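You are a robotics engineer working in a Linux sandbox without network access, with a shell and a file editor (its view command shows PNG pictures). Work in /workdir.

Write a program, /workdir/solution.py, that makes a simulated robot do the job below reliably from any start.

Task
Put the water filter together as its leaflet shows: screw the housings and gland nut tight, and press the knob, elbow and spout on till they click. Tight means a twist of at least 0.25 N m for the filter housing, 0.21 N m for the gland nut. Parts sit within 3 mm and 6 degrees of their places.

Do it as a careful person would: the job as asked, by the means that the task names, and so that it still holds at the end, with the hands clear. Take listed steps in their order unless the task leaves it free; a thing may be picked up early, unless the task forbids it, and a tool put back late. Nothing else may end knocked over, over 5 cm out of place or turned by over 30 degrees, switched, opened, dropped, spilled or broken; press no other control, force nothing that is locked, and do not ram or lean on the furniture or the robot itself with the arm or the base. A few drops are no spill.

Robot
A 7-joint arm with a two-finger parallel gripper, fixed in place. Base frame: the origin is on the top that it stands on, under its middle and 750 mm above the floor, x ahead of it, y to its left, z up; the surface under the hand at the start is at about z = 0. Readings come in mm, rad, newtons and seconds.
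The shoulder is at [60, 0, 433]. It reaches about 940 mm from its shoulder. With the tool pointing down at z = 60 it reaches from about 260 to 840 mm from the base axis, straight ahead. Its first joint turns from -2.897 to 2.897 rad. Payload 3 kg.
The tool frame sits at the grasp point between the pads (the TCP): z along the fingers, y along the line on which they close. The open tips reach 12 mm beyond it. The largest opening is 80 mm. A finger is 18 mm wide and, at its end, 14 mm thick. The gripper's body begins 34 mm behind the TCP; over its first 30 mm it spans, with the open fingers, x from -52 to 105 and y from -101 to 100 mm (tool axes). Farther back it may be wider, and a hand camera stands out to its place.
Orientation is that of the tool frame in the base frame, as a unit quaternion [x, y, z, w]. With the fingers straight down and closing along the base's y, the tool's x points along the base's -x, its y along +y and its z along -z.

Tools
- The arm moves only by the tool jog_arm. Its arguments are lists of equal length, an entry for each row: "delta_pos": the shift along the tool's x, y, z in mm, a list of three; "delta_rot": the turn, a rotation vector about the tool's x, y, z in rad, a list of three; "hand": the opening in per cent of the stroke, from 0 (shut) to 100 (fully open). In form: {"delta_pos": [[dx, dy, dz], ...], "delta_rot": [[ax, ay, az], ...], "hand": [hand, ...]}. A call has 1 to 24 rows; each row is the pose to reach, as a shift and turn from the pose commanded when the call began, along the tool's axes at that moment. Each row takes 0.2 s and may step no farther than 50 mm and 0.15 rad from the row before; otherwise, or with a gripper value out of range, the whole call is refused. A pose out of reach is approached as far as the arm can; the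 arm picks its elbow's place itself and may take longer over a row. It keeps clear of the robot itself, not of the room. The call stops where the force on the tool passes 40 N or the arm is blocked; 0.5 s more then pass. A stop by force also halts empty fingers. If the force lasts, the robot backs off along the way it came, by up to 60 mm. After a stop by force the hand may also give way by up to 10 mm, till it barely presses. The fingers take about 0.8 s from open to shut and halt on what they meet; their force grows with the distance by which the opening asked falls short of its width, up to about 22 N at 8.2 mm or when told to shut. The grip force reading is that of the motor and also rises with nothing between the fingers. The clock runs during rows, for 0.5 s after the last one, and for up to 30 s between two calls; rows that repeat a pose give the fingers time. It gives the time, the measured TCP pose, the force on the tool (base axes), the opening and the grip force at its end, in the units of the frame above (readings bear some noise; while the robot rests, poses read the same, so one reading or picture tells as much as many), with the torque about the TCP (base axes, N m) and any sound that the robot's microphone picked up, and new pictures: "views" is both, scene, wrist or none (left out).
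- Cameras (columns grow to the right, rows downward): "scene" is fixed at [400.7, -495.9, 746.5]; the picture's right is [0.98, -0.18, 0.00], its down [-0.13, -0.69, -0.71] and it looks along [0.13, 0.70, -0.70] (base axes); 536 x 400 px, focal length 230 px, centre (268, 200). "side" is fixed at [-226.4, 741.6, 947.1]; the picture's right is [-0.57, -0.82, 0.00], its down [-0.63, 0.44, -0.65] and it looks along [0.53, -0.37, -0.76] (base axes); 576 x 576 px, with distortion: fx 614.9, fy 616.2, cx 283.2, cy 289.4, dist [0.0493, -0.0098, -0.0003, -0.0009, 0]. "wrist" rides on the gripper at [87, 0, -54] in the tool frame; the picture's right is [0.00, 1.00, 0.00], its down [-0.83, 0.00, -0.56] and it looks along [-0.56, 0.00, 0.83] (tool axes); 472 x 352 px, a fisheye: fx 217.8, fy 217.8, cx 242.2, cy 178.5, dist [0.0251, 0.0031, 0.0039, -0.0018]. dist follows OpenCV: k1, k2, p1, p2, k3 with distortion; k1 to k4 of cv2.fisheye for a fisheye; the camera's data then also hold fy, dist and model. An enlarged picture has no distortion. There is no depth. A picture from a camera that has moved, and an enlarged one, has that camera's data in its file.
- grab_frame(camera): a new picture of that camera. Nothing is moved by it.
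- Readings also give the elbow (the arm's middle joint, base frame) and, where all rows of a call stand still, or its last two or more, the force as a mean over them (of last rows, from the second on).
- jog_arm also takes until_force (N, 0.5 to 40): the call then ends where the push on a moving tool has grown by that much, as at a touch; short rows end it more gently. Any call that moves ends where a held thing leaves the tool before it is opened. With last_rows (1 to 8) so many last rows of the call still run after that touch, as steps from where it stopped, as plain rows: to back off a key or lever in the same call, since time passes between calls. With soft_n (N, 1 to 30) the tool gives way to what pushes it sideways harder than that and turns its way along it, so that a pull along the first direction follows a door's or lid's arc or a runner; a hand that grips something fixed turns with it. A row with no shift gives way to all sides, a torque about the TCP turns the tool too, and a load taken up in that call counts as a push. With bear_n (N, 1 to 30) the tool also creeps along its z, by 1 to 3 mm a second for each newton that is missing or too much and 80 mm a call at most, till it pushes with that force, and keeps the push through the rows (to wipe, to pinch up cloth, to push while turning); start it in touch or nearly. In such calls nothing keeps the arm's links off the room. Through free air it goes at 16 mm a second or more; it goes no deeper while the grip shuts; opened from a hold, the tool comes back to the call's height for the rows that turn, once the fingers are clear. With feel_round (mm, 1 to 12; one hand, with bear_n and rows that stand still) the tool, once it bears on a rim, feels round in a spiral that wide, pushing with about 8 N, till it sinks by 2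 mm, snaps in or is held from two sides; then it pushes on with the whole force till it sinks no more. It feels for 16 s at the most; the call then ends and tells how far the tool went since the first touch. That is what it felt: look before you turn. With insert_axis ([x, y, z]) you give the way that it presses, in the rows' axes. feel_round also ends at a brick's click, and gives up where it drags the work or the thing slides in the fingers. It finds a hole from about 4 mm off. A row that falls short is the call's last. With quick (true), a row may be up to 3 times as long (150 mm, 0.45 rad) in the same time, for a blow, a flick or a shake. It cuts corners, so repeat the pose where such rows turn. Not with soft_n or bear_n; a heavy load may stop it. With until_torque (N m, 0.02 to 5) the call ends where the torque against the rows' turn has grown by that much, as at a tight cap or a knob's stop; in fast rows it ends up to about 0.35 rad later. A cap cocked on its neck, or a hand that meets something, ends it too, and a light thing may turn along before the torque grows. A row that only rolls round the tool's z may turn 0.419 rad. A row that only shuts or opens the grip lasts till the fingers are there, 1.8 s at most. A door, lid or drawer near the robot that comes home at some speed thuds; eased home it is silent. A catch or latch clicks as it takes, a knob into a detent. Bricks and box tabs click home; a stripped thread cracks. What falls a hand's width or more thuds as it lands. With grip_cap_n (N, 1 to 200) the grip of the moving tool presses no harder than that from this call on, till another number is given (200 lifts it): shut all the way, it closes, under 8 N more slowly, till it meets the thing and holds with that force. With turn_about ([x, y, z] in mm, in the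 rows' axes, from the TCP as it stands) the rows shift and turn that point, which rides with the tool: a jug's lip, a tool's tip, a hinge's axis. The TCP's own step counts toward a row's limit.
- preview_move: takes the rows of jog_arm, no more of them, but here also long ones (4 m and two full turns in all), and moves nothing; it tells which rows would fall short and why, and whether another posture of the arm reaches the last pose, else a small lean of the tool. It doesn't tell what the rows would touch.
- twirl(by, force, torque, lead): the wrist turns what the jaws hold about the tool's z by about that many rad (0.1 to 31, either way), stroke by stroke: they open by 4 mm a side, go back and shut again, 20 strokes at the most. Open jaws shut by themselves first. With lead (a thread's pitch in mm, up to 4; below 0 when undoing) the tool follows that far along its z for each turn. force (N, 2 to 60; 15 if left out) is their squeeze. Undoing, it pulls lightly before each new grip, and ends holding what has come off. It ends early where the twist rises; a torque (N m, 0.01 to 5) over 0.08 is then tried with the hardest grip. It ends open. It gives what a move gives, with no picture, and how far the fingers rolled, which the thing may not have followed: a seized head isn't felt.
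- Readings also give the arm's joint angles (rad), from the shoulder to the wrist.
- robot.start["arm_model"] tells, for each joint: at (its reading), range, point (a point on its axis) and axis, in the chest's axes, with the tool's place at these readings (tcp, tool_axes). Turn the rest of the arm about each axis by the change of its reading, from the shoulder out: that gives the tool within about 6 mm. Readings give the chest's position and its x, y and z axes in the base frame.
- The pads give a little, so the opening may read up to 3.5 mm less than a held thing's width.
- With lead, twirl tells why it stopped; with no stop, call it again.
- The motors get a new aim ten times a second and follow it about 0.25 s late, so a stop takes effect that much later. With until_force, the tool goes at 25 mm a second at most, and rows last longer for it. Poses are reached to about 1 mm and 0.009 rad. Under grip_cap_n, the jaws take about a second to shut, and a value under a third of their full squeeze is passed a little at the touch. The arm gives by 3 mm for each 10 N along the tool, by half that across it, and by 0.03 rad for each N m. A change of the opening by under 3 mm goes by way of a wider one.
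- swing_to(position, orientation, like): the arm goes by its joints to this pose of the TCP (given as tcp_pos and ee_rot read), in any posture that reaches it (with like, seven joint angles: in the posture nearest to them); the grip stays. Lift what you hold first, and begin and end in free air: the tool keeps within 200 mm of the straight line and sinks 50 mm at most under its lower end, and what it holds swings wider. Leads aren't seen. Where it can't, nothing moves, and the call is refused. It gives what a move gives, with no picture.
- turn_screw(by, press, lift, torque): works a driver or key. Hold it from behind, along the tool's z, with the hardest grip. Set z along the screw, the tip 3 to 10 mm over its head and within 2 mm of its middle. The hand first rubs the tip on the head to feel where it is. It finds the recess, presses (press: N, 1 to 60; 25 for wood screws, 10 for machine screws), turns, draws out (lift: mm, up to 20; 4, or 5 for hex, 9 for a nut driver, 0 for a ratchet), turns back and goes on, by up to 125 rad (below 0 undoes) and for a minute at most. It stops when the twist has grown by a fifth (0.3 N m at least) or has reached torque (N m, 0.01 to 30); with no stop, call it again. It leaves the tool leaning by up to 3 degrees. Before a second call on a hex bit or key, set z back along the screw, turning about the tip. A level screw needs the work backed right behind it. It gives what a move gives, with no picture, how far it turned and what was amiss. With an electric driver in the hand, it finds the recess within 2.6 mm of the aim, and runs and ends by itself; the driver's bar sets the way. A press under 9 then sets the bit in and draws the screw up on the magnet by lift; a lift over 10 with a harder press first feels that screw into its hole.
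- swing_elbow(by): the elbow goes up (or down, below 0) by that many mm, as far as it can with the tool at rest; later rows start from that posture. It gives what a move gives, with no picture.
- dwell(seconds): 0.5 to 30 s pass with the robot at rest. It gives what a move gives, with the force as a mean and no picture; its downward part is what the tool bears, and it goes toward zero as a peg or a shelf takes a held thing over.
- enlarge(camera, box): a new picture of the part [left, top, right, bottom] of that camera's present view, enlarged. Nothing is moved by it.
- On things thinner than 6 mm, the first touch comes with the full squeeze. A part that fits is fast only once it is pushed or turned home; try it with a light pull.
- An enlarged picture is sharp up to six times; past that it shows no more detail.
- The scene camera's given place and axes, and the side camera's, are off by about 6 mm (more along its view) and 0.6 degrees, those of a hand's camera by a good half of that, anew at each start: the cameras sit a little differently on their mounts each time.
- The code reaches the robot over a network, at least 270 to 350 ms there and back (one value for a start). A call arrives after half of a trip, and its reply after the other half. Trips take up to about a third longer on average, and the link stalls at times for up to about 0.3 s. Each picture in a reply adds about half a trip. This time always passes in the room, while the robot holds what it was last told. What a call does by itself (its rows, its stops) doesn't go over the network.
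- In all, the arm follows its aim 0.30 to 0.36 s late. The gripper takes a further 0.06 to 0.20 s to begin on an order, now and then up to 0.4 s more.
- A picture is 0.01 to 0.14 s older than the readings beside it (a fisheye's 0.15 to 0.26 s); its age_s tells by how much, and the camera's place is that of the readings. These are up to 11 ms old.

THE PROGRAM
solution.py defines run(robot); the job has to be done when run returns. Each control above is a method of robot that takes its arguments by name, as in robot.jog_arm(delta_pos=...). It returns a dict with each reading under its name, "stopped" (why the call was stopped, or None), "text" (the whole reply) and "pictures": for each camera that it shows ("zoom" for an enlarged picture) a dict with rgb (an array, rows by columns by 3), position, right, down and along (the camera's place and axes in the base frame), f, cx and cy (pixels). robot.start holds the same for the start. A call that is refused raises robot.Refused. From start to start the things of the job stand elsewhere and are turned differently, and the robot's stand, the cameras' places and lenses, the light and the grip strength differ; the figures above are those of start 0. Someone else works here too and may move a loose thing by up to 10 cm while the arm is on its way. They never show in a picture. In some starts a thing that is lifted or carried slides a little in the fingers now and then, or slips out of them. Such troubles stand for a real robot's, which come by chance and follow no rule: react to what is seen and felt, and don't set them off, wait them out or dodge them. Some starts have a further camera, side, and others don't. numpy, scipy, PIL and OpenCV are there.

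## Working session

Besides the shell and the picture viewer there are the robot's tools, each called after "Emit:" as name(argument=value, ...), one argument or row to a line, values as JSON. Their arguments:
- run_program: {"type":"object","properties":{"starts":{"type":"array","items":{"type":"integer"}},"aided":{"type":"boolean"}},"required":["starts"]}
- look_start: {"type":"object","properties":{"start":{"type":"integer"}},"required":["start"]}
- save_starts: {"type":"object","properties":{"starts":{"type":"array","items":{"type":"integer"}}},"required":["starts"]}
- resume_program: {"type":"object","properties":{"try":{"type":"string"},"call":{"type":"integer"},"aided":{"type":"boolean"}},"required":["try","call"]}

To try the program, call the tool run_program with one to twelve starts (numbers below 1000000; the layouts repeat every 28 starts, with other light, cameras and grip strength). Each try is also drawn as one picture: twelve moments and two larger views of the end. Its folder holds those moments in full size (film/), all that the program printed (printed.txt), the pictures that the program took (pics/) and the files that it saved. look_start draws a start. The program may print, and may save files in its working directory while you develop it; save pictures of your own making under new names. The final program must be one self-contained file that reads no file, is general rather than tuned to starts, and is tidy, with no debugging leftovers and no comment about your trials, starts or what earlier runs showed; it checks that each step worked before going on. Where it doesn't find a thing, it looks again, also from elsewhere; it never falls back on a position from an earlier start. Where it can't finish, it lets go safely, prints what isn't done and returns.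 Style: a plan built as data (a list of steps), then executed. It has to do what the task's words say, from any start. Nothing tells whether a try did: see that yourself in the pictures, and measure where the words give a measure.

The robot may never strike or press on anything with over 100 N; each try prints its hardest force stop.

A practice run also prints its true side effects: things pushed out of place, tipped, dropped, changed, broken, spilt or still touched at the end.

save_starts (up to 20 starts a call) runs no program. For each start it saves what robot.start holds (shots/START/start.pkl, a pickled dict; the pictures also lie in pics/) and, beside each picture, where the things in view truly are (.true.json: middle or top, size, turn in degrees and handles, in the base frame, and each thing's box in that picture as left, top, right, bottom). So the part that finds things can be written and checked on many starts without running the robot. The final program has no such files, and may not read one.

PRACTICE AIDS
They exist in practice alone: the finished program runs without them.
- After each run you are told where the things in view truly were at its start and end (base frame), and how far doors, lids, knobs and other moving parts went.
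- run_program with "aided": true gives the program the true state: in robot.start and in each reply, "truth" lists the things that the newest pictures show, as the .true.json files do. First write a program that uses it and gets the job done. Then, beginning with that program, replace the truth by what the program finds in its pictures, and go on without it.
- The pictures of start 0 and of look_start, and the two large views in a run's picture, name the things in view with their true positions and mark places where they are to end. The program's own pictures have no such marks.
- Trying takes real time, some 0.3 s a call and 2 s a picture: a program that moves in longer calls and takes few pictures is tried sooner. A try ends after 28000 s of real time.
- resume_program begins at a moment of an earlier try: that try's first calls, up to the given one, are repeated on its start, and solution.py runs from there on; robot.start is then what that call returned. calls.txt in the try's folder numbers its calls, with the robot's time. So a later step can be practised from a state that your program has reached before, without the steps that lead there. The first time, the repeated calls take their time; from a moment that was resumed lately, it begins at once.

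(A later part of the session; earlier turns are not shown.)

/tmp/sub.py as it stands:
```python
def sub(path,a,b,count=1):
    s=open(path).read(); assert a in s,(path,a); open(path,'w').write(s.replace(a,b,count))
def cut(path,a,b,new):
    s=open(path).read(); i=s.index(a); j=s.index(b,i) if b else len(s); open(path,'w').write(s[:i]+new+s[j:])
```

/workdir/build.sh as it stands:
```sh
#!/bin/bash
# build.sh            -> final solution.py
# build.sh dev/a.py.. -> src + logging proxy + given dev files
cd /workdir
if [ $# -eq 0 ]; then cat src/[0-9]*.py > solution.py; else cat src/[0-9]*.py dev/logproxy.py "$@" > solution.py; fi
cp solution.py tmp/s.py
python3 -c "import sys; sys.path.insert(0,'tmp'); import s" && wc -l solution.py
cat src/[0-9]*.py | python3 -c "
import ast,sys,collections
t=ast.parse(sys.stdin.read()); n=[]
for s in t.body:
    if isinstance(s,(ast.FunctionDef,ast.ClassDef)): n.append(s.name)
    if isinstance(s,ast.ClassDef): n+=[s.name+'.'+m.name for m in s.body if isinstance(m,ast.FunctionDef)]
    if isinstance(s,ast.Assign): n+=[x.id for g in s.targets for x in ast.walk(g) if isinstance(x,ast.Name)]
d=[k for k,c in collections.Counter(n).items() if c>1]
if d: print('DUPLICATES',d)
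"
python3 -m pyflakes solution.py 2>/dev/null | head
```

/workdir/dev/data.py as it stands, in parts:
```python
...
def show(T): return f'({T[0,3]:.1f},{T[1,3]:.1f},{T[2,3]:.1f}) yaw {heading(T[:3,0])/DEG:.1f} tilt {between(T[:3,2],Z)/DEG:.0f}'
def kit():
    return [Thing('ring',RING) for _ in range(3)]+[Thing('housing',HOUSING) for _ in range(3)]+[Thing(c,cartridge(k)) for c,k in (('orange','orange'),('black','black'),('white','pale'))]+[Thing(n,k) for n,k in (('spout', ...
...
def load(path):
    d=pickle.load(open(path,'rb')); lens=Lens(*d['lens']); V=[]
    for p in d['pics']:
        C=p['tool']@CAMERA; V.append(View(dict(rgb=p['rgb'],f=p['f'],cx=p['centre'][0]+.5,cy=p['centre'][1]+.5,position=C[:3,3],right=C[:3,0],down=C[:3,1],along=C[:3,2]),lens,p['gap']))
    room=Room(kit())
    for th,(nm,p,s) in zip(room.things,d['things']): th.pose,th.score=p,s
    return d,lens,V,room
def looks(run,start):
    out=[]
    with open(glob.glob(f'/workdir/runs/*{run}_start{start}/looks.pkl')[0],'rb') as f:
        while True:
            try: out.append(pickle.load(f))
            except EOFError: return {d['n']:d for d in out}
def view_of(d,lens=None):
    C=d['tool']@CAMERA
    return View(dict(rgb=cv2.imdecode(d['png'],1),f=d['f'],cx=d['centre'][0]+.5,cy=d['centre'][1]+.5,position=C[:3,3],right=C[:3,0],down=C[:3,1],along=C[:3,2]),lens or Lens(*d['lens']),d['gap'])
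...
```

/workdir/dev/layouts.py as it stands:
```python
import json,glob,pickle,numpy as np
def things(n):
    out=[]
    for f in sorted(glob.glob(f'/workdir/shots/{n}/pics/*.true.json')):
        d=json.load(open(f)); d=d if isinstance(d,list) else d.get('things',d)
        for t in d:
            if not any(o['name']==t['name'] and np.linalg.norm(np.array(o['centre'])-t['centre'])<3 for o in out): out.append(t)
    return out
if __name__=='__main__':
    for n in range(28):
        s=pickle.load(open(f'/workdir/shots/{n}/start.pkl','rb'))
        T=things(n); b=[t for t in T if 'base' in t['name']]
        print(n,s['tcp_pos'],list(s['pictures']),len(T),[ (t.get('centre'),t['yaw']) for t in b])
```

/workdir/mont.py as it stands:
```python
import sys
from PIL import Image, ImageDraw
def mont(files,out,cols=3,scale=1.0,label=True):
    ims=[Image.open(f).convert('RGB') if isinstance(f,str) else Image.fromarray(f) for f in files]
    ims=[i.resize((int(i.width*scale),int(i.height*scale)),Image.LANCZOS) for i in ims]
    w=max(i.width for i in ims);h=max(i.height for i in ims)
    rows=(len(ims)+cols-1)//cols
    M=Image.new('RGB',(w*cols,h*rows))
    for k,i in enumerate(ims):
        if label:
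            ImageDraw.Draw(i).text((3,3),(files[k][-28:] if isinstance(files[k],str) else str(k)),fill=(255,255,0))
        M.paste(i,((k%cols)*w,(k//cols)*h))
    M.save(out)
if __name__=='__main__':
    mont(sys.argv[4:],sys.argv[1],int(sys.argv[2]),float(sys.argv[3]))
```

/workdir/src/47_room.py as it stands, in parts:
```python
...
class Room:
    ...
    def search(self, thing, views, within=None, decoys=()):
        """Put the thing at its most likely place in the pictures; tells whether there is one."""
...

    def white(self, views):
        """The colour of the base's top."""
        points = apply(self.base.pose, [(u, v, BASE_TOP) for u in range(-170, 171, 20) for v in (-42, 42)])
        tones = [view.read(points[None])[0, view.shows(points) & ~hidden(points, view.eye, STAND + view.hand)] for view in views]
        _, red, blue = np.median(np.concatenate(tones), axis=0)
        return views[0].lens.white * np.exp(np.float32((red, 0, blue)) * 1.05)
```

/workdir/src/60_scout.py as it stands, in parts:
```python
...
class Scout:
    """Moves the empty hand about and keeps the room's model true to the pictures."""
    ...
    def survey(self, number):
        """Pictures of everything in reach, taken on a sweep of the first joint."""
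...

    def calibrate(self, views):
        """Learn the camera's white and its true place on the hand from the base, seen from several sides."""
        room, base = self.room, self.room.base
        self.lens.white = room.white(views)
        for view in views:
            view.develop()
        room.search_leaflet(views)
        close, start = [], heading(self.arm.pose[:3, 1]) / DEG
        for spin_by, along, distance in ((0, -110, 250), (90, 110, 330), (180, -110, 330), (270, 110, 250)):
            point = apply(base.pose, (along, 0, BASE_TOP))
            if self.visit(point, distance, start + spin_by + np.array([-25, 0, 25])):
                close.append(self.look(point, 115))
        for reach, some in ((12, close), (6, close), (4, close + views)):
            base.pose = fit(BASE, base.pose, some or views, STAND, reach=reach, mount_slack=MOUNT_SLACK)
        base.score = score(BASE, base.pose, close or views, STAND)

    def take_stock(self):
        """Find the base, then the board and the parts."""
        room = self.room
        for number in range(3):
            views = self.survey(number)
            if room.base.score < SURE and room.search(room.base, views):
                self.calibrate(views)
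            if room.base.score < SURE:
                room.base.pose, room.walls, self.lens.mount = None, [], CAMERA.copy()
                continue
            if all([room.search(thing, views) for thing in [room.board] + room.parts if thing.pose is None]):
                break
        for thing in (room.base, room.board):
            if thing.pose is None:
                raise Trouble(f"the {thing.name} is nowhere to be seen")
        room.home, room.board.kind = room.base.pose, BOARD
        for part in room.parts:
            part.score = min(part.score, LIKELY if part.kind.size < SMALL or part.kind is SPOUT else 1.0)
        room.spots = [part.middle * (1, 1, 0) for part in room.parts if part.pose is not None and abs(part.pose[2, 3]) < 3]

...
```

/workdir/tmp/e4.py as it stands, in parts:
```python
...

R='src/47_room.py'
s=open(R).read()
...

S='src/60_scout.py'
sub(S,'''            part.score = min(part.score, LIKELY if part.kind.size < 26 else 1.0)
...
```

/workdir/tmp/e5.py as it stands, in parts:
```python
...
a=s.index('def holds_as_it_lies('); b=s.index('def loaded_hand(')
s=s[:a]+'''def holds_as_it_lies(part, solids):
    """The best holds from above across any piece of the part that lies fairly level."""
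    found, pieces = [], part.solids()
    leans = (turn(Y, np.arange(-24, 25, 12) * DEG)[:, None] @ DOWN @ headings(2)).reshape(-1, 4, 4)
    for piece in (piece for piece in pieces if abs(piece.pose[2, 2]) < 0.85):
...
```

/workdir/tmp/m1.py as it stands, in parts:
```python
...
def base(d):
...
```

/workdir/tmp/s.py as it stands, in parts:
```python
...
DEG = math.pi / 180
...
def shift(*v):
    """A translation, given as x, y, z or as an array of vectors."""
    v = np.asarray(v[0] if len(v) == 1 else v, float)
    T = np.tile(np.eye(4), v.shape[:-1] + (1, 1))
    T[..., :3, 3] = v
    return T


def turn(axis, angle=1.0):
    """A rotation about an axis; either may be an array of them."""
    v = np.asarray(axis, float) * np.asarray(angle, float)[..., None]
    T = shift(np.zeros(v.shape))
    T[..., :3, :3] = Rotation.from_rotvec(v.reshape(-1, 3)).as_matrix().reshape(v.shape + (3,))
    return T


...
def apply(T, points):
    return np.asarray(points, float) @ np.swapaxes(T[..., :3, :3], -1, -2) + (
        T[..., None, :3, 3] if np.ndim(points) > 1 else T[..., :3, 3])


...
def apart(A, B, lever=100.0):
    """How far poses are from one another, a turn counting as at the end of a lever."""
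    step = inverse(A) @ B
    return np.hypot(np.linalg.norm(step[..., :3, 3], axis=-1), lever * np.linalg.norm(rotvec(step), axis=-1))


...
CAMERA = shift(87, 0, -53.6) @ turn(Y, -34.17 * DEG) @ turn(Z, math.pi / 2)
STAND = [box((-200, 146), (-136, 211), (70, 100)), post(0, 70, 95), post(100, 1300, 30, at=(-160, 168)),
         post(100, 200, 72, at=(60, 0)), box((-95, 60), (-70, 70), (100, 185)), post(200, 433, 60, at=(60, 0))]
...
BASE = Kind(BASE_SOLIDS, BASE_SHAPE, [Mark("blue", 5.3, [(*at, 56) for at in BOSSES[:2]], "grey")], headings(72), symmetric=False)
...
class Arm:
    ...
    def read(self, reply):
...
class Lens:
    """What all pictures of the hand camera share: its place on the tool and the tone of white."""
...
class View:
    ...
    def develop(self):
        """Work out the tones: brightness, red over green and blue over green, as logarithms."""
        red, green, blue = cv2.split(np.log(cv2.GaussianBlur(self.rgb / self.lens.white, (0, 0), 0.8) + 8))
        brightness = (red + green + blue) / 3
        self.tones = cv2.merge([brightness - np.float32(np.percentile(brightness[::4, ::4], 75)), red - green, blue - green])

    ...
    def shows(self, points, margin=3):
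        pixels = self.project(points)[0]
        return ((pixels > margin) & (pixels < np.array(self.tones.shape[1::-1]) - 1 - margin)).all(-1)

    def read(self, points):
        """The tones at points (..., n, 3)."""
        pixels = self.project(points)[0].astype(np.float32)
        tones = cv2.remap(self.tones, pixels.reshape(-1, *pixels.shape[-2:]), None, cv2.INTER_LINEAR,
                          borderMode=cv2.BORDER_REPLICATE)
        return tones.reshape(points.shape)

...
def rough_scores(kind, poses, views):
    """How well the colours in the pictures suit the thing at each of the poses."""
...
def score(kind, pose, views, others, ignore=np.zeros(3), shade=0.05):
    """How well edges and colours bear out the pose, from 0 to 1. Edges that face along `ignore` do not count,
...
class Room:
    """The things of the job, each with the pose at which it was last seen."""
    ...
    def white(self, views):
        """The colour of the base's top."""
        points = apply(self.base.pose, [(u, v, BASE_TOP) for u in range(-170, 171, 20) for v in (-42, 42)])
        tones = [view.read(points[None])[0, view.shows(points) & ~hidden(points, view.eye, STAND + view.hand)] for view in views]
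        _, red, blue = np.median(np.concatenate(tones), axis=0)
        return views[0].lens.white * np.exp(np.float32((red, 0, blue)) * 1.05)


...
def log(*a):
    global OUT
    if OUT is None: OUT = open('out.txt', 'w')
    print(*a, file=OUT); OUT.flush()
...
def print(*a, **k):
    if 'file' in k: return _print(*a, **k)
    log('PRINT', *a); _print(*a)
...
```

```bash
cd /workdir; ./build.sh; cat > tmp/t25.py <<'E'
import sys; sys.path.insert(0,'dev')
from data import *
L=looks('044',32); ks=sorted(L); print(len(ks),ks[:25])
lens=Lens(CAMERA.copy(),np.ones(3,np.float32))
V=[view_of(L[k],lens) for k in ks[:20]]
P=shift(301,-74,0)@turn(Z,-135*DEG)
print([t for t in L[ks[0]]['truth'] if 'base' in t['name']])
ims=[]
for k,v in zip(ks,V):
    if v.shows(apply(P,(0,0,30)),-50):
        print(k, score(BASE,P,[v],STAND), rough_scores(BASE,P[None],[v]))
        ims.append(v.rgb)
print(len(ims))
cv2.imwrite('tmp/a.png',np.vstack([np.hstack((ims+[ims[0]*0]*6)[i:i+3]) for i in (0,3)])[...,::-1])
E
python3 tmp/t25.py; cat runs/044_start32/out.txt | head -30
```

```text
1960 solution.py
62 [4, 5, 7, 8, 10, 11, 13, 14, 16, 17, 19, 20, 22, 23, 25, 26, 28, 29, 31, 32, 36, 37, 39, 40, 42]
[]
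11 0.29462354215273484 [0.14]
14 0.3082051924034402 [0.3]
17 0.22756366150269808 [0.2]
20 0.22049731101392214 [0.2]
23 0.1724399887868634 [0.1]
26 0.11537457141028443 [0.03]
6
  #1 jog_a n=2 d=-0.3,-0.2,-86.5 r=0,0,0 h=80.0 > t1 p 457.1,-240.7,462.1 F 0,0.5,0.4 M 0.01,0.01,0 g 79.8 q 0.35,-0.41,-0.81,2.28,-0.32,1.17,-0.29  
  #2 swing  > t6 p 476.2,174.6,495.3 F 0.2,0,-0.4 M 0,-0.01,0 g 79.8 q 0.4,-0.55,0,2.59,0.01,0.68,-3.15  
  #3 swing  > t10 p -18.5,444.6,495.7 F -1.7,-0.4,-0.8 M 0,-0.03,-0.02 g 79.8 q 1.75,-0.55,-0,2.58,-0,0.68,-3.14  
  #6 swing  > t13 p 185,433.9,495.5 F 0,-0.1,0.4 M -0.04,0.01,0 g 79.8 q 1.31,-0.55,-0.01,2.58,-0.01,0.69,-3.14  
  #9 swing  > t16 p 361.9,335.5,495.2 F 0.2,0.6,0.4 M -0.01,0,0.01 g 79.8 q 0.83,-0.55,0.01,2.59,0.01,0.68,-3.15  
  #12 swing  > t18 p 478.3,169.1,495 F 0.3,0.1,-0.7 M -0.02,0.01,-0.03 g 79.8 q 0.39,-0.55,-0.01,2.58,-0.01,0.68,-3.14  
  #15 swing  > t21 p 510,-31.6,495 F -0.7,0.4,0.1 M -0.02,0.03,0 g 79.8 q -0.02,-0.55,-0.04,2.58,-0.03,0.68,-3.12  
  #18 swing  > t24 p 450.3,-226.2,495.6 F 0,0.3,0.3 M 0.01,-0.02,0.05 g 79.8 q -0.49,-0.55,-0.03,2.58,-0.03,0.69,-3.12  
  #21 swing  > t27 p 312,-374.6,495.4 F -0.5,1.1,-0.3 M 0.03,0.03,0.01 g 79.8 q -1,-0.55,0.02,2.58,0.03,0.68,-3.17  
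  #24 swing  > t30 p 122.5,-446.3,495.2 F 0.4,0.7,-0.1 M -0.03,0.02,0 g 79.8 q -1.37,-0.55,-0.06,2.59,-0.06,0.68,-3.1  
  #27 swing  > t33 p -79.3,-429.2,495.5 F 0.1,0.6,-0.3 M -0.03,0,0.03 g 79.8 q -1.81,-0.55,-0.07,2.58,-0.06,0.68,-3.1  
  #30 swing  > t36 p -253.3,-324.4,495.1 F -0.1,-0.5,0.4 M -0.03,-0.04,-0.01 g 79.8 q -2.25,-0.55,-0.08,2.58,-0.07,0.68,-3.09  
SRCH #32 filter base False s0.00 None ? views 20 cpu 3.8
  #33 jog_a n=1 d=-0.3,0,0.1 r=0,0,0 h=80.0 > t42 p -253.1,-324.6,495.2 F 0,-1,0.3 M -0.02,0.02,-0.01 g 79.8 q -2.25,-0.55,-0.08,2.58,-0.08,0.68,-3.09  
  #34 swing  > t43 p -234.3,-363.8,525.1 F 0.1,-0.8,0.1 M -0.02,-0.01,-0.01 g 79.8 q -2.18,-0.55,-0.07,2.55,-0.07,0.62,-3.1  
  #35 swing  > t44 p -265.3,-336.5,524.9 F 0.5,1,-0.4 M 0.03,0.05,0.03 g 79.8 q -2.25,-0.55,-0.08,2.55,-0.08,0.62,-3.09  
  #38 swing  > t47 p -104.5,-438.3,524.9 F 0.3,0.3,-0.6 M -0.01,0,-0.03 g 79.8 q -1.91,-0.55,-0.02,2.55,-0.02,0.62,-3.13  
  #41 swing  > t50 p 82.8,-467.9,524.7 F -0.2,0.3,0.7 M 0,-0.02,0.02 g 79.8 q -1.56,-0.55,0.04,2.55,0.04,0.61,-3.17  
  #44 swing  > t53 p 267.1,-419.7,525.5 F -0.5,-0.2,0.7 M 0.01,0.03,-0.02 g 79.8 q -1.06,-0.55,-0.05,2.55,-0.05,0.63,-3.1  
  #47 swing  > t55 p 416.8,-303.3,525.1 F -0.5,-0.3,-0.1 M 0.01,0,-0.01 g 79.8 q -0.73,-0.55,0.03,2.55,0.03,0.62,-3.16  
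  #50 swing  > t58 p 507.6,-136.6,524.9 F -0.1,0,0.6 M 0,0.02,0.02 g 79.8 q -0.31,-0.55,0.01,2.55,0.02,0.62,-3.15  
  #53 swing  > t61 p 525.7,52.4,525 F 0.8,0.7,0.8 M -0.01,0,-0.03 g 79.8 q 0.14,-0.55,-0.03,2.55,-0.03,0.62,-3.11  
  #56 swing  > t64 p 465.9,232.8,524.8 F -0.4,0.4,0.3 M 0.01,0,-0.02 g 79.8 q 0.54,-0.55,-0.02,2.55,-0.02,0.62,-3.12  
  #59 swing  > t67 p 340,374.7,524.9 F -0.4,-0.1,0.7 M 0,0.02,-0.01 g 79.8 q 0.95,-0.55,-0.02,2.55,-0.02,0.62,-3.13  
  #62 swing  > t70 p 168.2,455.1,524.8 F -0.6,-0.9,-0.6 M -0.05,0.02,-0.01 g 79.8 q 1.35,-0.55,-0.01,2.55,-0.01,0.62,-3.13  
  #65 swing  > t72 p -21.3,460.9,524.8 F 0.3,0.2,-0.2 M -0.01,0.01,0.02 g 79.8 q 1.75,-0.55,-0,2.55,-0,0.62,-3.14  
SRCH #67 filter base False s0.00 None ? views 22 cpu 4.0
  #68 jog_a n=1 d=-0.2,-0,0.2 r=0,-0.002,0 h=80.0 > t79 p -21.2,460.9,525 F -1,-0.5,-0.7 M -0.03,-0.01,-0.02 g 79.8 q 1.75,-0.55,-0,2.55,0,0.62,-3.14  
  #69 swing  > t80 p -15,424.3,465.2 F -0.3,-0.1,0.1 M -0.01,-0.04,0 g 79.8 q 1.75,-0.55,-0,2.62,-0,0.75,-3.14  
  #70 swing  > t81 p -15,424.4,465.3 F 0.2,0,-0.2 M 0.02,0,0.01 g 79.8 q 1.75,-0.55,-0,2.62,-0,0.75,-3.14  
```

```bash
cd /workdir; cat src/25_outline.py; grep -n "COLOURS" -A16 src/10_geometry.py | head -50
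```

```text
# ---------------------------------------------------------------- how things look

# Bounds on brightness, red over green and blue over green, as logarithms, against white.
COLOURS = {
    "blue": ((-9, -9, 0.2), (9, -0.14, 9)),
    "red": ((-9, 0.42, -0.36), (9, 9, 9)),
    "brass": ((-9, -9, -9), (9, 0.6, -0.46)),
    "orange": ((-9, 0.22, -0.65), (9, 0.7, -0.17)),
    "brown": ((-9, 0.14, -0.4), (9, 0.36, -0.08)),
    "wood": ((-9, 0, -0.5), (9, 0.36, -0.11)),
    "grey": ((-9, -0.12, -0.13), (9, 0.1, 0.14)),
    "chrome": ((-9, -0.5, -0.13), (9, 0.1, 0.6)),
    "pale": ((-0.85, -0.1, -0.19), (9, 0.12, 0.1)),
    "black": ((-9, -0.12, -0.2), (-0.9, 0.14, 0.12)),
    None: ((9, 9, 9), (9, 9, 9)),
}


def likeness(tones, bounds):
    """How well tones (..., 3) keep within a colour's bounds (..., 2, 3), from 0 to 1."""
    inside = np.minimum(tones - bounds[..., 0, :], bounds[..., 1, :] - tones) / np.float32((0.3, 0.08, 0.08))
    return np.clip(np.minimum(np.minimum(inside[..., 0], inside[..., 1]), inside[..., 2]) + 0.5, 0, 1)


def edge_samples(solid):
    """Rows of (point, direction, normals of the two faces, signed radius of a rounded edge), in the solid's frame."""
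    def spread(half, pitch):
        count = int(np.clip(2 * half / pitch, 1, 24))
        return ((np.arange(count) + 0.5) / count * 2 - 1) * half

    if not solid.round:
        axes, half = np.eye(3), solid.half - solid.bevel
        return [(axes[i] * t + half * (a * axes[i - 1] + b * axes[i - 2]), axes[i], a * axes[i - 1], b * axes[i - 2], radius)
                for i in range(3) for a in (-1, 1) for b in (-1, 1) for t in spread(half[i], 16)
                for radius in {-solid.bevel, solid.bevel}]
    radius, _, half = solid.half
    rims = [(radius * n + end * half * Z, np.cross(Z, n), n, end * min(half / 4, 1) * Z, 0)
            for end in ((-1, 1) if half > 0.1 else (1,)) for n in spin(spread(math.pi, min(4 / radius, 0.39))) @ X if solid.rims]
    return rims + [(z * Z, Z, 0 * Z, 0 * Z, side * radius) for z in spread(half, 3 + radius / 5) for side in (-1, 1) if half > 1.5]


class Outline:
    """Samples of the edges that a set of solids can show."""

    def __init__(self, solids):
        self.solids = solids
        rows = [(apply(solid.pose, point), *(solid.pose[:3, :3] @ v for v in vectors), radius,
                 0.45 * np.median(solid.half), COLOURS[solid.colour], solid.colour is not None)
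                for solid in solids for point, *vectors, radius in edge_samples(solid)]
        (self.points, self.directions, self.first, self.second, self.flank,
         self.inset, self.bounds, self.coloured) = (np.array(column) for column in zip(*rows))

    def seen_from(self, eye):
        """For eyes (..., 3): the samples, the outward normals square to the line of sight,
        which samples face the eye, and which of them border on the background."""
        sight = eye[..., None, :] - self.points
        across = sight - (sight * self.directions).sum(-1, keepdims=True) * self.directions
        near = np.minimum(np.abs(self.flank) / np.linalg.norm(across, axis=-1), 1)[..., None]
        aside = np.sign(self.flank)[:, None] * np.sqrt(1 - near ** 2)
        flank = near * unit(across) + aside * np.cross(self.directions, unit(across))
        points = self.points + np.abs(self.flank)[:, None] * flank
        normals = unit(np.cross(self.directions, eye[..., None, :] - points))
        rounded = self.flank != 0
        towards = np.where(rounded[:, None], flank, sight)
        first, second = (towards * self.first).sum(-1) >= 0, (towards * self.second).sum(-1) >= 0
        outward = np.where(rounded[:, None], flank, self.first + self.second)
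        normals *= np.sign((normals * outward).sum(-1, keepdims=True))
        facing = np.where(rounded, first & second & (near[..., 0] < 1), first | second)
        return points, normals, facing, rounded | (first != second)
```

View /workdir/tmp/a.png

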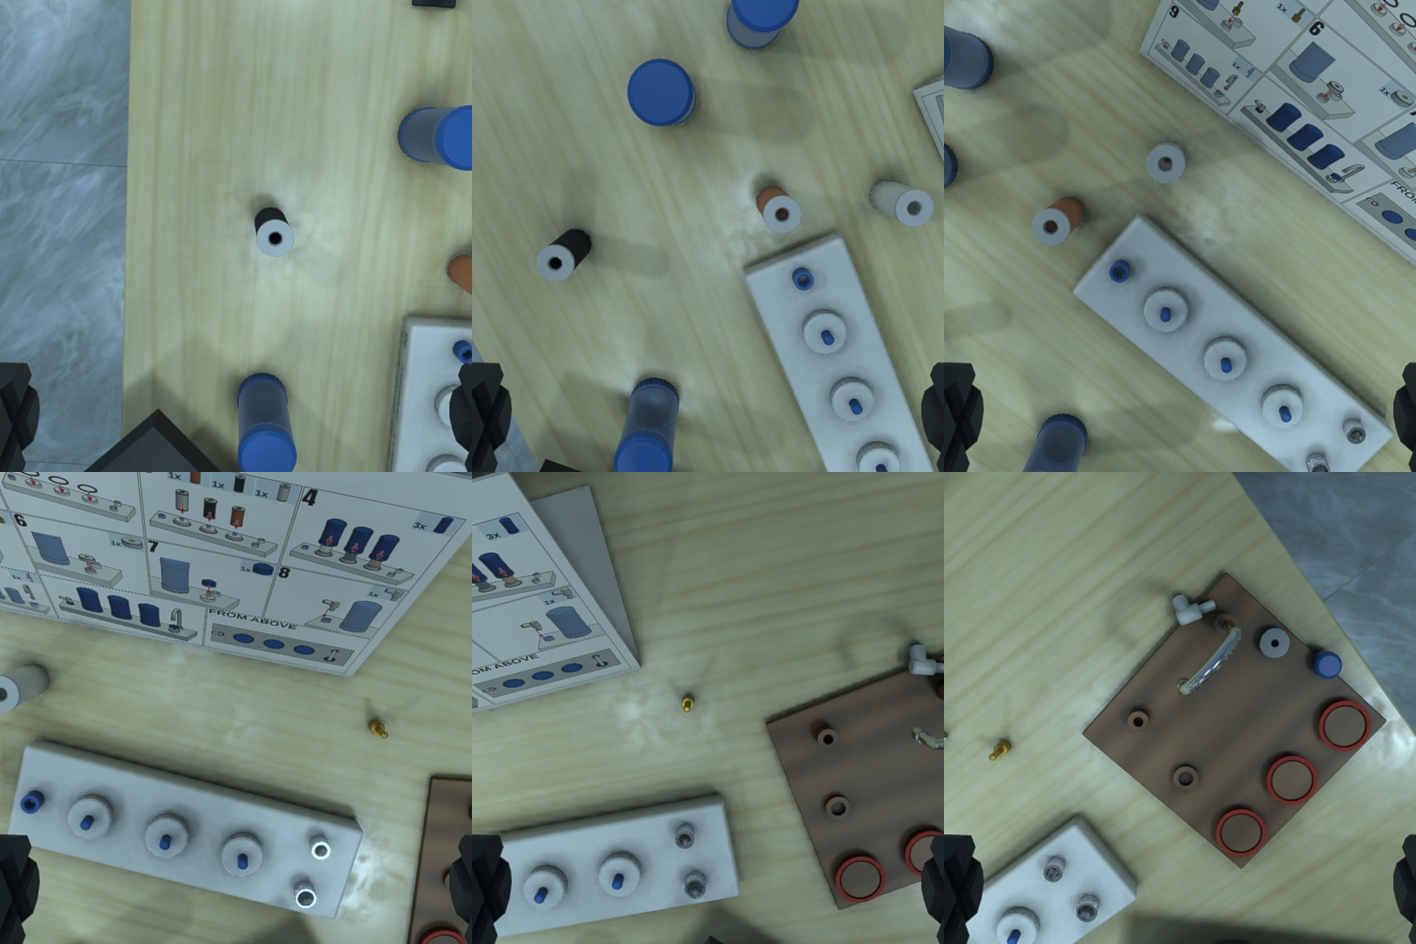

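```bash
cd /workdir; cat > tmp/t26.py <<'E'
import sys; sys.path.insert(0,'dev')
from data import *
seen=set()
for d in sorted(glob.glob('runs/0[34]*_start*'))[::-1]:
    st=d.split('start')[1]
    if st in seen: continue
    out=[]
    try:
        with open(d+'/looks.pkl','rb') as f:
            for _ in range(27): out.append(pickle.load(f))
    except Exception: continue
    seen.add(st)
    lens=Lens(CAMERA.copy(),np.ones(3,np.float32))
    V=[view_of(o,lens) for o in out[:20]]
    T=np.concatenate([v.tones[::8,::8].reshape(-1,3) for v in V])
    b=T[T[:,0]>-0.25]
    w=np.log(out[-1]['lens'][1])
    m=np.median(b,0)[1:]
    if st=='32':
        P=shift(301,-74,0)@turn(Z,-135*DEG); r=Room(kit()); r.base.pose=P; w=np.log(r.white(V))
    print(st,'white',w[[0,2]],'table',m,'diff',m-w[[0,2]]/1.05, 'bright', np.median([np.percentile(v.rgb,75) for v in V]))
E
python3 tmp/t26.py
```

```text
57 white [-0.07  0.04] table [-0.11  0.06] diff [-0.04  0.02] bright 147.0
55 white [-0.   -0.02] table [ 0.02 -0.06] diff [ 0.02 -0.04] bright 151.0
54 white [-0.06  0.04] table [-0.03 -0.  ] diff [ 0.02 -0.04] bright 153.0
53 white [ 0.01 -0.01] table [ 0.03 -0.05] diff [ 0.02 -0.03] bright 135.0
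51 white [-0.04  0.01] table [-0.01 -0.03] diff [ 0.03 -0.04] bright 145.5
48 white [-0.05  0.03] table [-0.02 -0.01] diff [ 0.02 -0.04] bright 135.0
46 white [-0.03 -0.05] table [-0.   -0.08] diff [ 0.02 -0.03] bright 174.5
45 white [-0.22  0.08] table [-0.18  0.04] diff [ 0.03 -0.04] bright 147.0
41 white [ 0.03 -0.05] table [ 0.05 -0.08] diff [ 0.03 -0.04] bright 146.5
32 white [-0.18  0.07] table [-0.15  0.04] diff [ 0.02 -0.03] bright 140.0
31 white [-0.06 -0.02] table [-0.09 -0.01] diff [-0.03  0.01] bright 148.5
28 white [ 0.01 -0.03] table [ 0.01 -0.03] diff [-0. -0.] bright 126.0
29 white [ 0.03 -0.02] table [-0.01 -0.  ] diff [-0.04  0.02] bright 167.0
8 white [-0.03  0.02] table [-0.01 -0.02] diff [ 0.02 -0.04] bright 113.0
7 white [-0.04  0.02] table [-0.01 -0.03] diff [ 0.03 -0.05] bright 121.5
5 white [-0.03 -0.03] table [-0.01 -0.07] diff [ 0.02 -0.04] bright 133.5
24 white [-0.01  0.03] table [ 0.02 -0.06] diff [ 0.03 -0.08] bright 173.5
22 white [ 0.04 -0.05] table [ 0.06 -0.07] diff [ 0.02 -0.03] bright 132.5
2 white [ 0.06 -0.11] table [ 0.1  -0.21] diff [ 0.04 -0.11] bright 140.0
14 white [-0.03 -0.01] table [ 0.   -0.05] diff [ 0.02 -0.04] bright 127.5
11 white [-0.01 -0.  ] table [ 0.01 -0.05] diff [ 0.02 -0.04] bright 195.0
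9 white [-0.03 -0.02] table [ 0.   -0.07] diff [ 0.03 -0.05] bright 134.5
6 white [ 0.06 -0.09] table [ 0.08 -0.12] diff [ 0.02 -0.04] bright 146.5
4 white [ 0.01 -0.  ] table [ 0.03 -0.04] diff [ 0.02 -0.03] bright 151.5
3 white [-0.02 -0.  ] table [-0.05  0.01] diff [-0.03  0.01] bright 133.0
21 white [-0.02 -0.02] table [ 0.   -0.06] diff [ 0.02 -0.04] bright 134.5
19 white [-0.05  0.01] table [-0.02 -0.03] diff [ 0.02 -0.04] bright 131.5
16 white [-0.01 -0.06] table [-0.02 -0.05] diff [-0.01  0.  ] bright 109.0
15 white [ 0.   -0.02] table [ 0.03 -0.08] diff [ 0.03 -0.05] bright 150.5
12 white [ 0.03 -0.04] table [ 0.01 -0.03] diff [-0.02  0.01] bright 98.0
10 white [-0.03  0.02] table [-0.01 -0.01] diff [ 0.02 -0.03] bright 159.5
0 white [-0.04 -0.02] table [-0.03 -0.03] diff [ 0.   -0.01] bright 102.5
```

```bash
cd /workdir; cat > tmp/t27.py <<'E'
import sys; sys.path.insert(0,'dev')
from data import *
rows=[]
for d in ('runs/044_start32','runs/044_start57',sorted(glob.glob('runs/0[34]*_start2'))[-1]):
    out=[]
    with open(d+'/looks.pkl','rb') as f:
        for _ in range(20): out.append(pickle.load(f))
    ims=[cv2.resize(cv2.imdecode(o['png'],1),(140,140),interpolation=cv2.INTER_AREA) for o in out]
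    rows+= [np.hstack(ims[0::2]),np.hstack(ims[1::2])]
cv2.imwrite('tmp/a.png',np.vstack(rows)[...,::-1])
E
python3 tmp/t27.py
```

```text
(no output)
```

View /workdir/tmp/a.png

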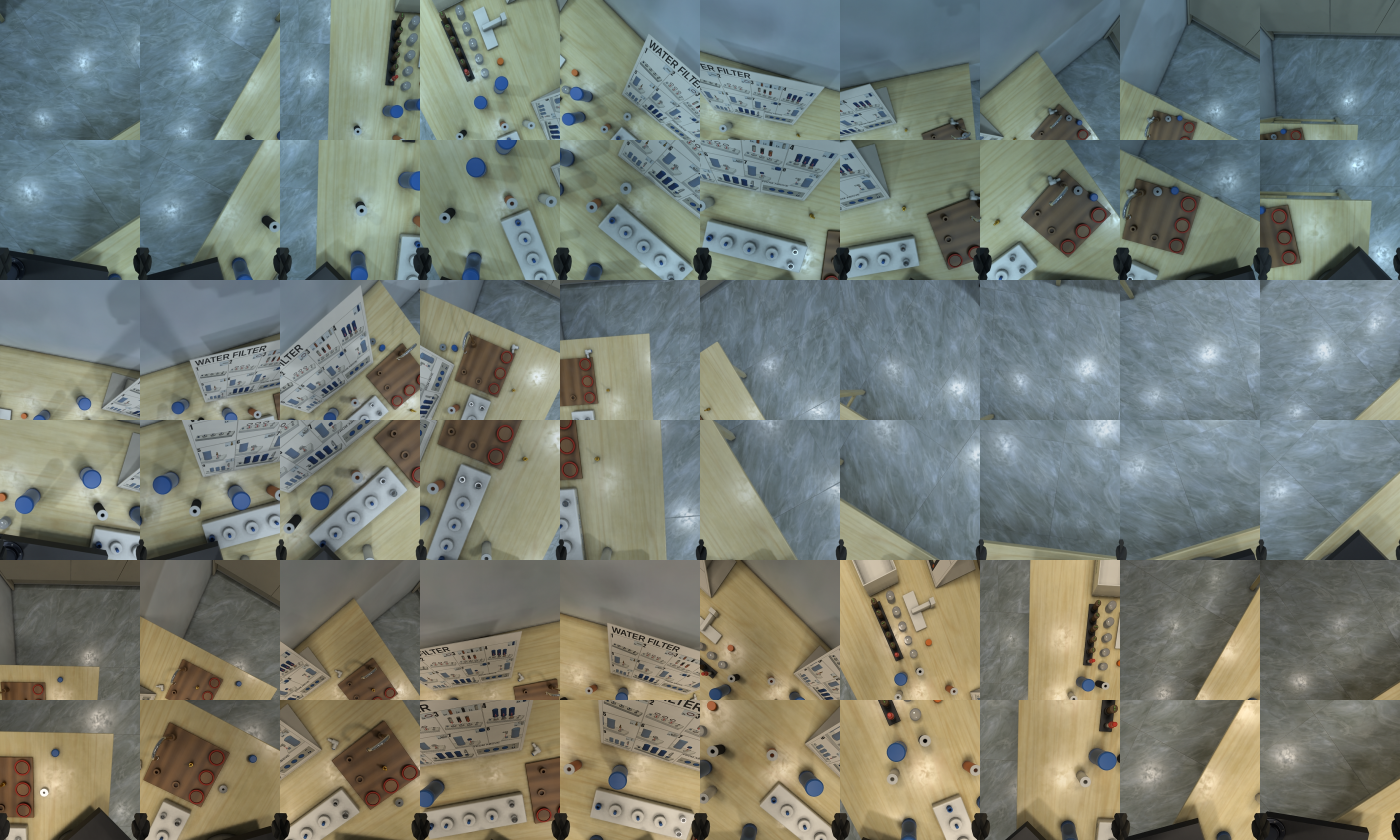

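```bash
cd /workdir; cat > tmp/t26.py <<'E'
import sys; sys.path.insert(0,'dev')
from data import *
seen=set(); D=[]
for d in sorted(glob.glob('runs/0[34]*_start*'))[::-1]:
    st=d.split('start')[1]
    if st in seen: continue
    out=[]
    try:
        with open(d+'/looks.pkl','rb') as f:
            for _ in range(27): out.append(pickle.load(f))
    except Exception: continue
    seen.add(st)
    lens=Lens(CAMERA.copy(),np.ones(3,np.float32))
    V=[view_of(o,lens) for o in out[:20]]
    T=np.concatenate([v.tones[::8,::8].reshape(-1,3) for v in V])
    b=T[T[:,0]>-0.25]
    w=np.log(out[-1]['lens'][1])
    m=np.median(b[b[:,2]<np.percentile(b[:,2],25)],0)[1:]
    if st=='32':
        P=shift(301,-74,0)@turn(Z,-135*DEG); r=Room(kit()); r.base.pose=P; w=np.log(r.white(V))
    D.append([*m,*w[[0,2]]])
    print(st,'white',w[[0,2]],'table',m,'diff',m-w[[0,2]]/1.05)
D=np.array(D); print(np.median(D[:,:2]-D[:,2:]/1.05,0),np.std(D[:,:2]-D[:,2:]/1.05,0))
E
python3 tmp/t26.py
```

```text
57 white [-0.07  0.04] table [-0.01 -0.18] diff [ 0.06 -0.22]
55 white [-0.   -0.02] table [ 0.06 -0.26] diff [ 0.07 -0.24]
54 white [-0.06  0.04] table [ 0.02 -0.2 ] diff [ 0.07 -0.24]
53 white [ 0.01 -0.01] table [ 0.08 -0.25] diff [ 0.07 -0.24]
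51 white [-0.04  0.01] table [ 0.03 -0.22] diff [ 0.07 -0.24]
48 white [-0.05  0.03] table [ 0.02 -0.22] diff [ 0.07 -0.25]
46 white [-0.03 -0.05] table [ 0.04 -0.28] diff [ 0.07 -0.23]
45 white [-0.22  0.08] table [-0.14 -0.17] diff [ 0.07 -0.25]
41 white [ 0.03 -0.05] table [ 0.09 -0.29] diff [ 0.07 -0.24]
32 white [-0.18  0.07] table [-0.1  -0.17] diff [ 0.07 -0.24]
31 white [-0.06 -0.02] table [ 0.01 -0.25] diff [ 0.07 -0.23]
28 white [ 0.01 -0.03] table [ 0.08 -0.27] diff [ 0.07 -0.24]
29 white [ 0.03 -0.02] table [ 0.09 -0.24] diff [ 0.07 -0.22]
8 white [-0.03  0.02] table [ 0.05 -0.23] diff [ 0.08 -0.25]
7 white [-0.04  0.02] table [ 0.03 -0.23] diff [ 0.07 -0.25]
5 white [-0.03 -0.03] table [ 0.04 -0.28] diff [ 0.07 -0.25]
24 white [-0.01  0.03] table [ 0.05 -0.2 ] diff [ 0.06 -0.22]
22 white [ 0.04 -0.05] table [ 0.11 -0.29] diff [ 0.08 -0.25]
2 white [ 0.06 -0.11] table [ 0.12 -0.35] diff [ 0.07 -0.25]
14 white [-0.03 -0.01] table [ 0.05 -0.25] diff [ 0.07 -0.24]
11 white [-0.01 -0.  ] table [ 0.05 -0.24] diff [ 0.07 -0.24]
9 white [-0.03 -0.02] table [ 0.05 -0.27] diff [ 0.08 -0.25]
6 white [ 0.06 -0.09] table [ 0.12 -0.33] diff [ 0.07 -0.24]
4 white [ 0.01 -0.  ] table [ 0.07 -0.24] diff [ 0.07 -0.23]
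3 white [-0.02 -0.  ] table [ 0.05 -0.23] diff [ 0.07 -0.23]
21 white [-0.02 -0.02] table [ 0.05 -0.26] diff [ 0.07 -0.25]
19 white [-0.05  0.01] table [ 0.02 -0.23] diff [ 0.07 -0.24]
16 white [-0.01 -0.06] table [ 0.07 -0.3 ] diff [ 0.07 -0.24]
15 white [ 0.   -0.02] table [ 0.07 -0.27] diff [ 0.07 -0.24]
12 white [ 0.03 -0.04] table [ 0.1  -0.28] diff [ 0.07 -0.24]
10 white [-0.03  0.02] table [ 0.04 -0.21] diff [ 0.07 -0.24]
0 white [-0.04 -0.02] table [ 0.03 -0.25] diff [ 0.07 -0.24]
[ 0.07 -0.24] [0.   0.01]
```

```bash
cd /workdir; python3 - <<'E'
import sys; sys.path.insert(0,'dev')
from sub import sub
s=open('src/47_room.py').read()
s=s[:s.index('\n    def white(self, views):')]
open('src/47_room.py','w').write(s)
sub('src/60_scout.py','''        """Learn the camera's white and its true place on the hand from the base, seen from several sides."""
        room, base = self.room, self.room.base
        self.lens.white = room.white(views)
        for view in views:
            view.develop()
''','''        """Learn the camera's true place on the hand from the base, seen from several sides."""
        room, base = self.room, self.room.base
''')
sub('src/60_scout.py','''    def calibrate(self, views):''','''    def balance(self, views):
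        """Learn the camera's white from the table, the yellowest of the wide, bright surfaces."""
        tones = np.concatenate([view.tones[::8, ::8].reshape(-1, 3) for view in views])
        bright = tones[tones[:, 0] > -0.25]
        _, red, blue = np.median(bright[bright[:, 2] < np.percentile(bright[:, 2], 25)], axis=0) - TABLE_TONE
        self.lens.white = self.lens.white * np.exp(np.float32((red, 0, blue)) * np.float32(1.05))
        for view in views:
            view.develop()

    def calibrate(self, views):''')
sub('src/60_scout.py','''            views = self.survey(number)
            if room.base.score''','''            views = self.survey(number)
            self.balance(views)
            if room.base.score''')
sub('src/25_outline.py','''    None: ((9, 9, 9), (9, 9, 9)),
}
''','''    None: ((9, 9, 9), (9, 9, 9)),
}
TABLE_TONE = (0, 0.07, -0.24)
''')
E
./build.sh; tail -5 src/47_room.py; cat > tmp/t28.py <<'E'
import sys; sys.path.insert(0,'dev')
from data import *
seen=set(); D=[]
for d in sorted(glob.glob('runs/0[34]*_start*'))[::-1]:
    st=d.split('start')[1]
    if st in seen: continue
    out=[]
    try:
        with open(d+'/looks.pkl','rb') as f:
            for _ in range(27): out.append(pickle.load(f))
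    except Exception: continue
    seen.add(st)
    sc=Scout.__new__(Scout); sc.lens=lens=Lens(CAMERA.copy(),np.ones(3,np.float32))
    V=[view_of(o,lens) for o in out[:20]]
    sc.balance(V); r=Room(kit()); ok=r.search(r.base,V)
    ref=out[-1]['things'][0][1]
    print(st,ok,round(r.base.score,2),ok and show(r.base.pose),ref is not None and ok and round(float(apart(ref,r.base.pose)),1),(np.log(lens.white)-np.log(out[-1]['lens'][1])).round(3),lens.white.dtype,flush=True)
E
python3 tmp/t28.py
```

```text
1961 solution.py
        poses = (self.base.pose @ places[:, None] @ turn(Z, np.arange(-16, 17, 4) * DEG)).reshape(-1, 4, 4)
        views = [view for view in views if view.shows(apply(self.base.pose, (0, 220, 60)), -60)] or views
        scores = np.concatenate([rough_scores(LEAFLET, some, views) for some in np.array_split(poses, 24)])
        self.leaflet.pose = fit(LEAFLET, fit(LEAFLET, poses[scores.argmax()], views, STAND, reach=14), views, STAND)
        self.walls = [WALL.moved(self.base.pose)]
57 True 0.45 (282.9,211.0,0.0) yaw 1.2 tilt 0 7.8 [-0.01  0.    0.02] float32
55 True 0.62 (228.6,-147.0,-0.0) yaw -135.7 tilt 0 3.6 [-0.  0.  0.] float32
54 True 0.63 (226.5,-146.6,0.0) yaw -136.0 tilt 0 3.7 [-0.  0.  0.] float32
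53 True 0.5 (303.3,-72.6,-0.0) yaw -134.1 tilt 0 3.7 [-0.  0. -0.] float32
51 True 0.51 (235.6,-144.0,-0.0) yaw -134.5 tilt 0 5.8 [0. 0. 0.] float32
48 False 0.0 False False [-0.    0.   -0.01] float32
46 True 0.49 (297.7,-82.1,0.0) yaw -135.2 tilt 0 7.9 [-0.    0.    0.01] float32
45 True 0.71 (264.4,60.8,-0.0) yaw -89.7 tilt 0 1.7 [-0.    0.   -0.01] float32
41 True 0.61 (229.9,-149.3,-0.0) yaw -135.6 tilt 0 4.3 [-0.  0. -0.] float32
32 True 0.61 (301.1,-78.0,-0.0) yaw -135.0 tilt 0 False [-0.18  0.    0.08] float32
31 True 0.68 (411.3,-218.7,-0.0) yaw 179.7 tilt 0 4.2 [-0.    0.    0.01] float32
28 True 0.5 (257.7,260.8,0.0) yaw -90.3 tilt 0 7.6 [-0.  0.  0.] float32
29 True 0.54 (296.1,214.8,-0.0) yaw -1.0 tilt 0 5.6 [-0.    0.    0.02] float32
8 True 0.59 (264.8,109.6,0.0) yaw -90.4 tilt 0 0.9 [ 0.01  0.   -0.01] float32
7 True 0.62 (230.5,-148.1,-0.0) yaw -135.6 tilt 0 3.9 [ 0.    0.   -0.01] float32
5 True 0.5 (299.5,-70.5,0.0) yaw -134.9 tilt 0 3.8 [ 0.  0. -0.] float32
24 True 0.57 (265.1,-43.6,-0.0) yaw -90.8 tilt 0 4.1 [-0.    0.    0.02] float32
22 True 0.51 (303.7,-70.1,-0.0) yaw -134.6 tilt 0 5.2 [ 0.01  0.   -0.01] float32
2 True 0.66 (228.9,-146.3,-0.0) yaw -135.5 tilt 0 2.3 [-0.    0.   -0.01] float32
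14 True 0.47 (270.1,65.2,-0.0) yaw -89.4 tilt 0 6.9 [-0.  0. -0.] float32
11 True 0.61 (265.3,-112.2,0.0) yaw -135.5 tilt 0 2.1 [-0.  0.  0.] float32
9 True 0.49 (263.7,53.7,0.0) yaw -90.8 tilt 0 6.6 [ 0.01  0.   -0.01] float32
6 True 0.48 (299.5,-67.7,-0.0) yaw -134.8 tilt 0 5.8 [-0.  0. -0.] float32
4 True 0.56 (299.8,-80.4,-0.0) yaw -135.3 tilt 0 5.5 [-0.    0.    0.01] float32
3 True 0.62 (407.9,-213.2,0.0) yaw 179.5 tilt 0 2.6 [-0.    0.    0.01] float32
21 True 0.63 (226.3,-146.4,-0.0) yaw -135.9 tilt 0 4.1 [-0.    0.   -0.01] float32
19 True 0.62 (265.1,62.6,-0.0) yaw -89.2 tilt 0 3.2 [-0.  0. -0.] float32
16 True 0.6 (441.3,62.8,0.0) yaw -135.1 tilt 0 4.6 [ 0.  0. -0.] float32
15 True 0.57 (228.6,-144.7,0.0) yaw -135.2 tilt 0 2.1 [ 0.  0. -0.] float32
12 True 0.54 (264.8,358.5,0.0) yaw -89.7 tilt 0 1.7 [0. 0. 0.] float32
10 True 0.62 (229.6,-143.5,0.0) yaw -134.9 tilt 0 1.3 [-0.  0.  0.] float32
0 True 0.58 (261.5,263.1,0.0) yaw -90.3 tilt 0 4.5 [-0.  0.  0.] float32
```

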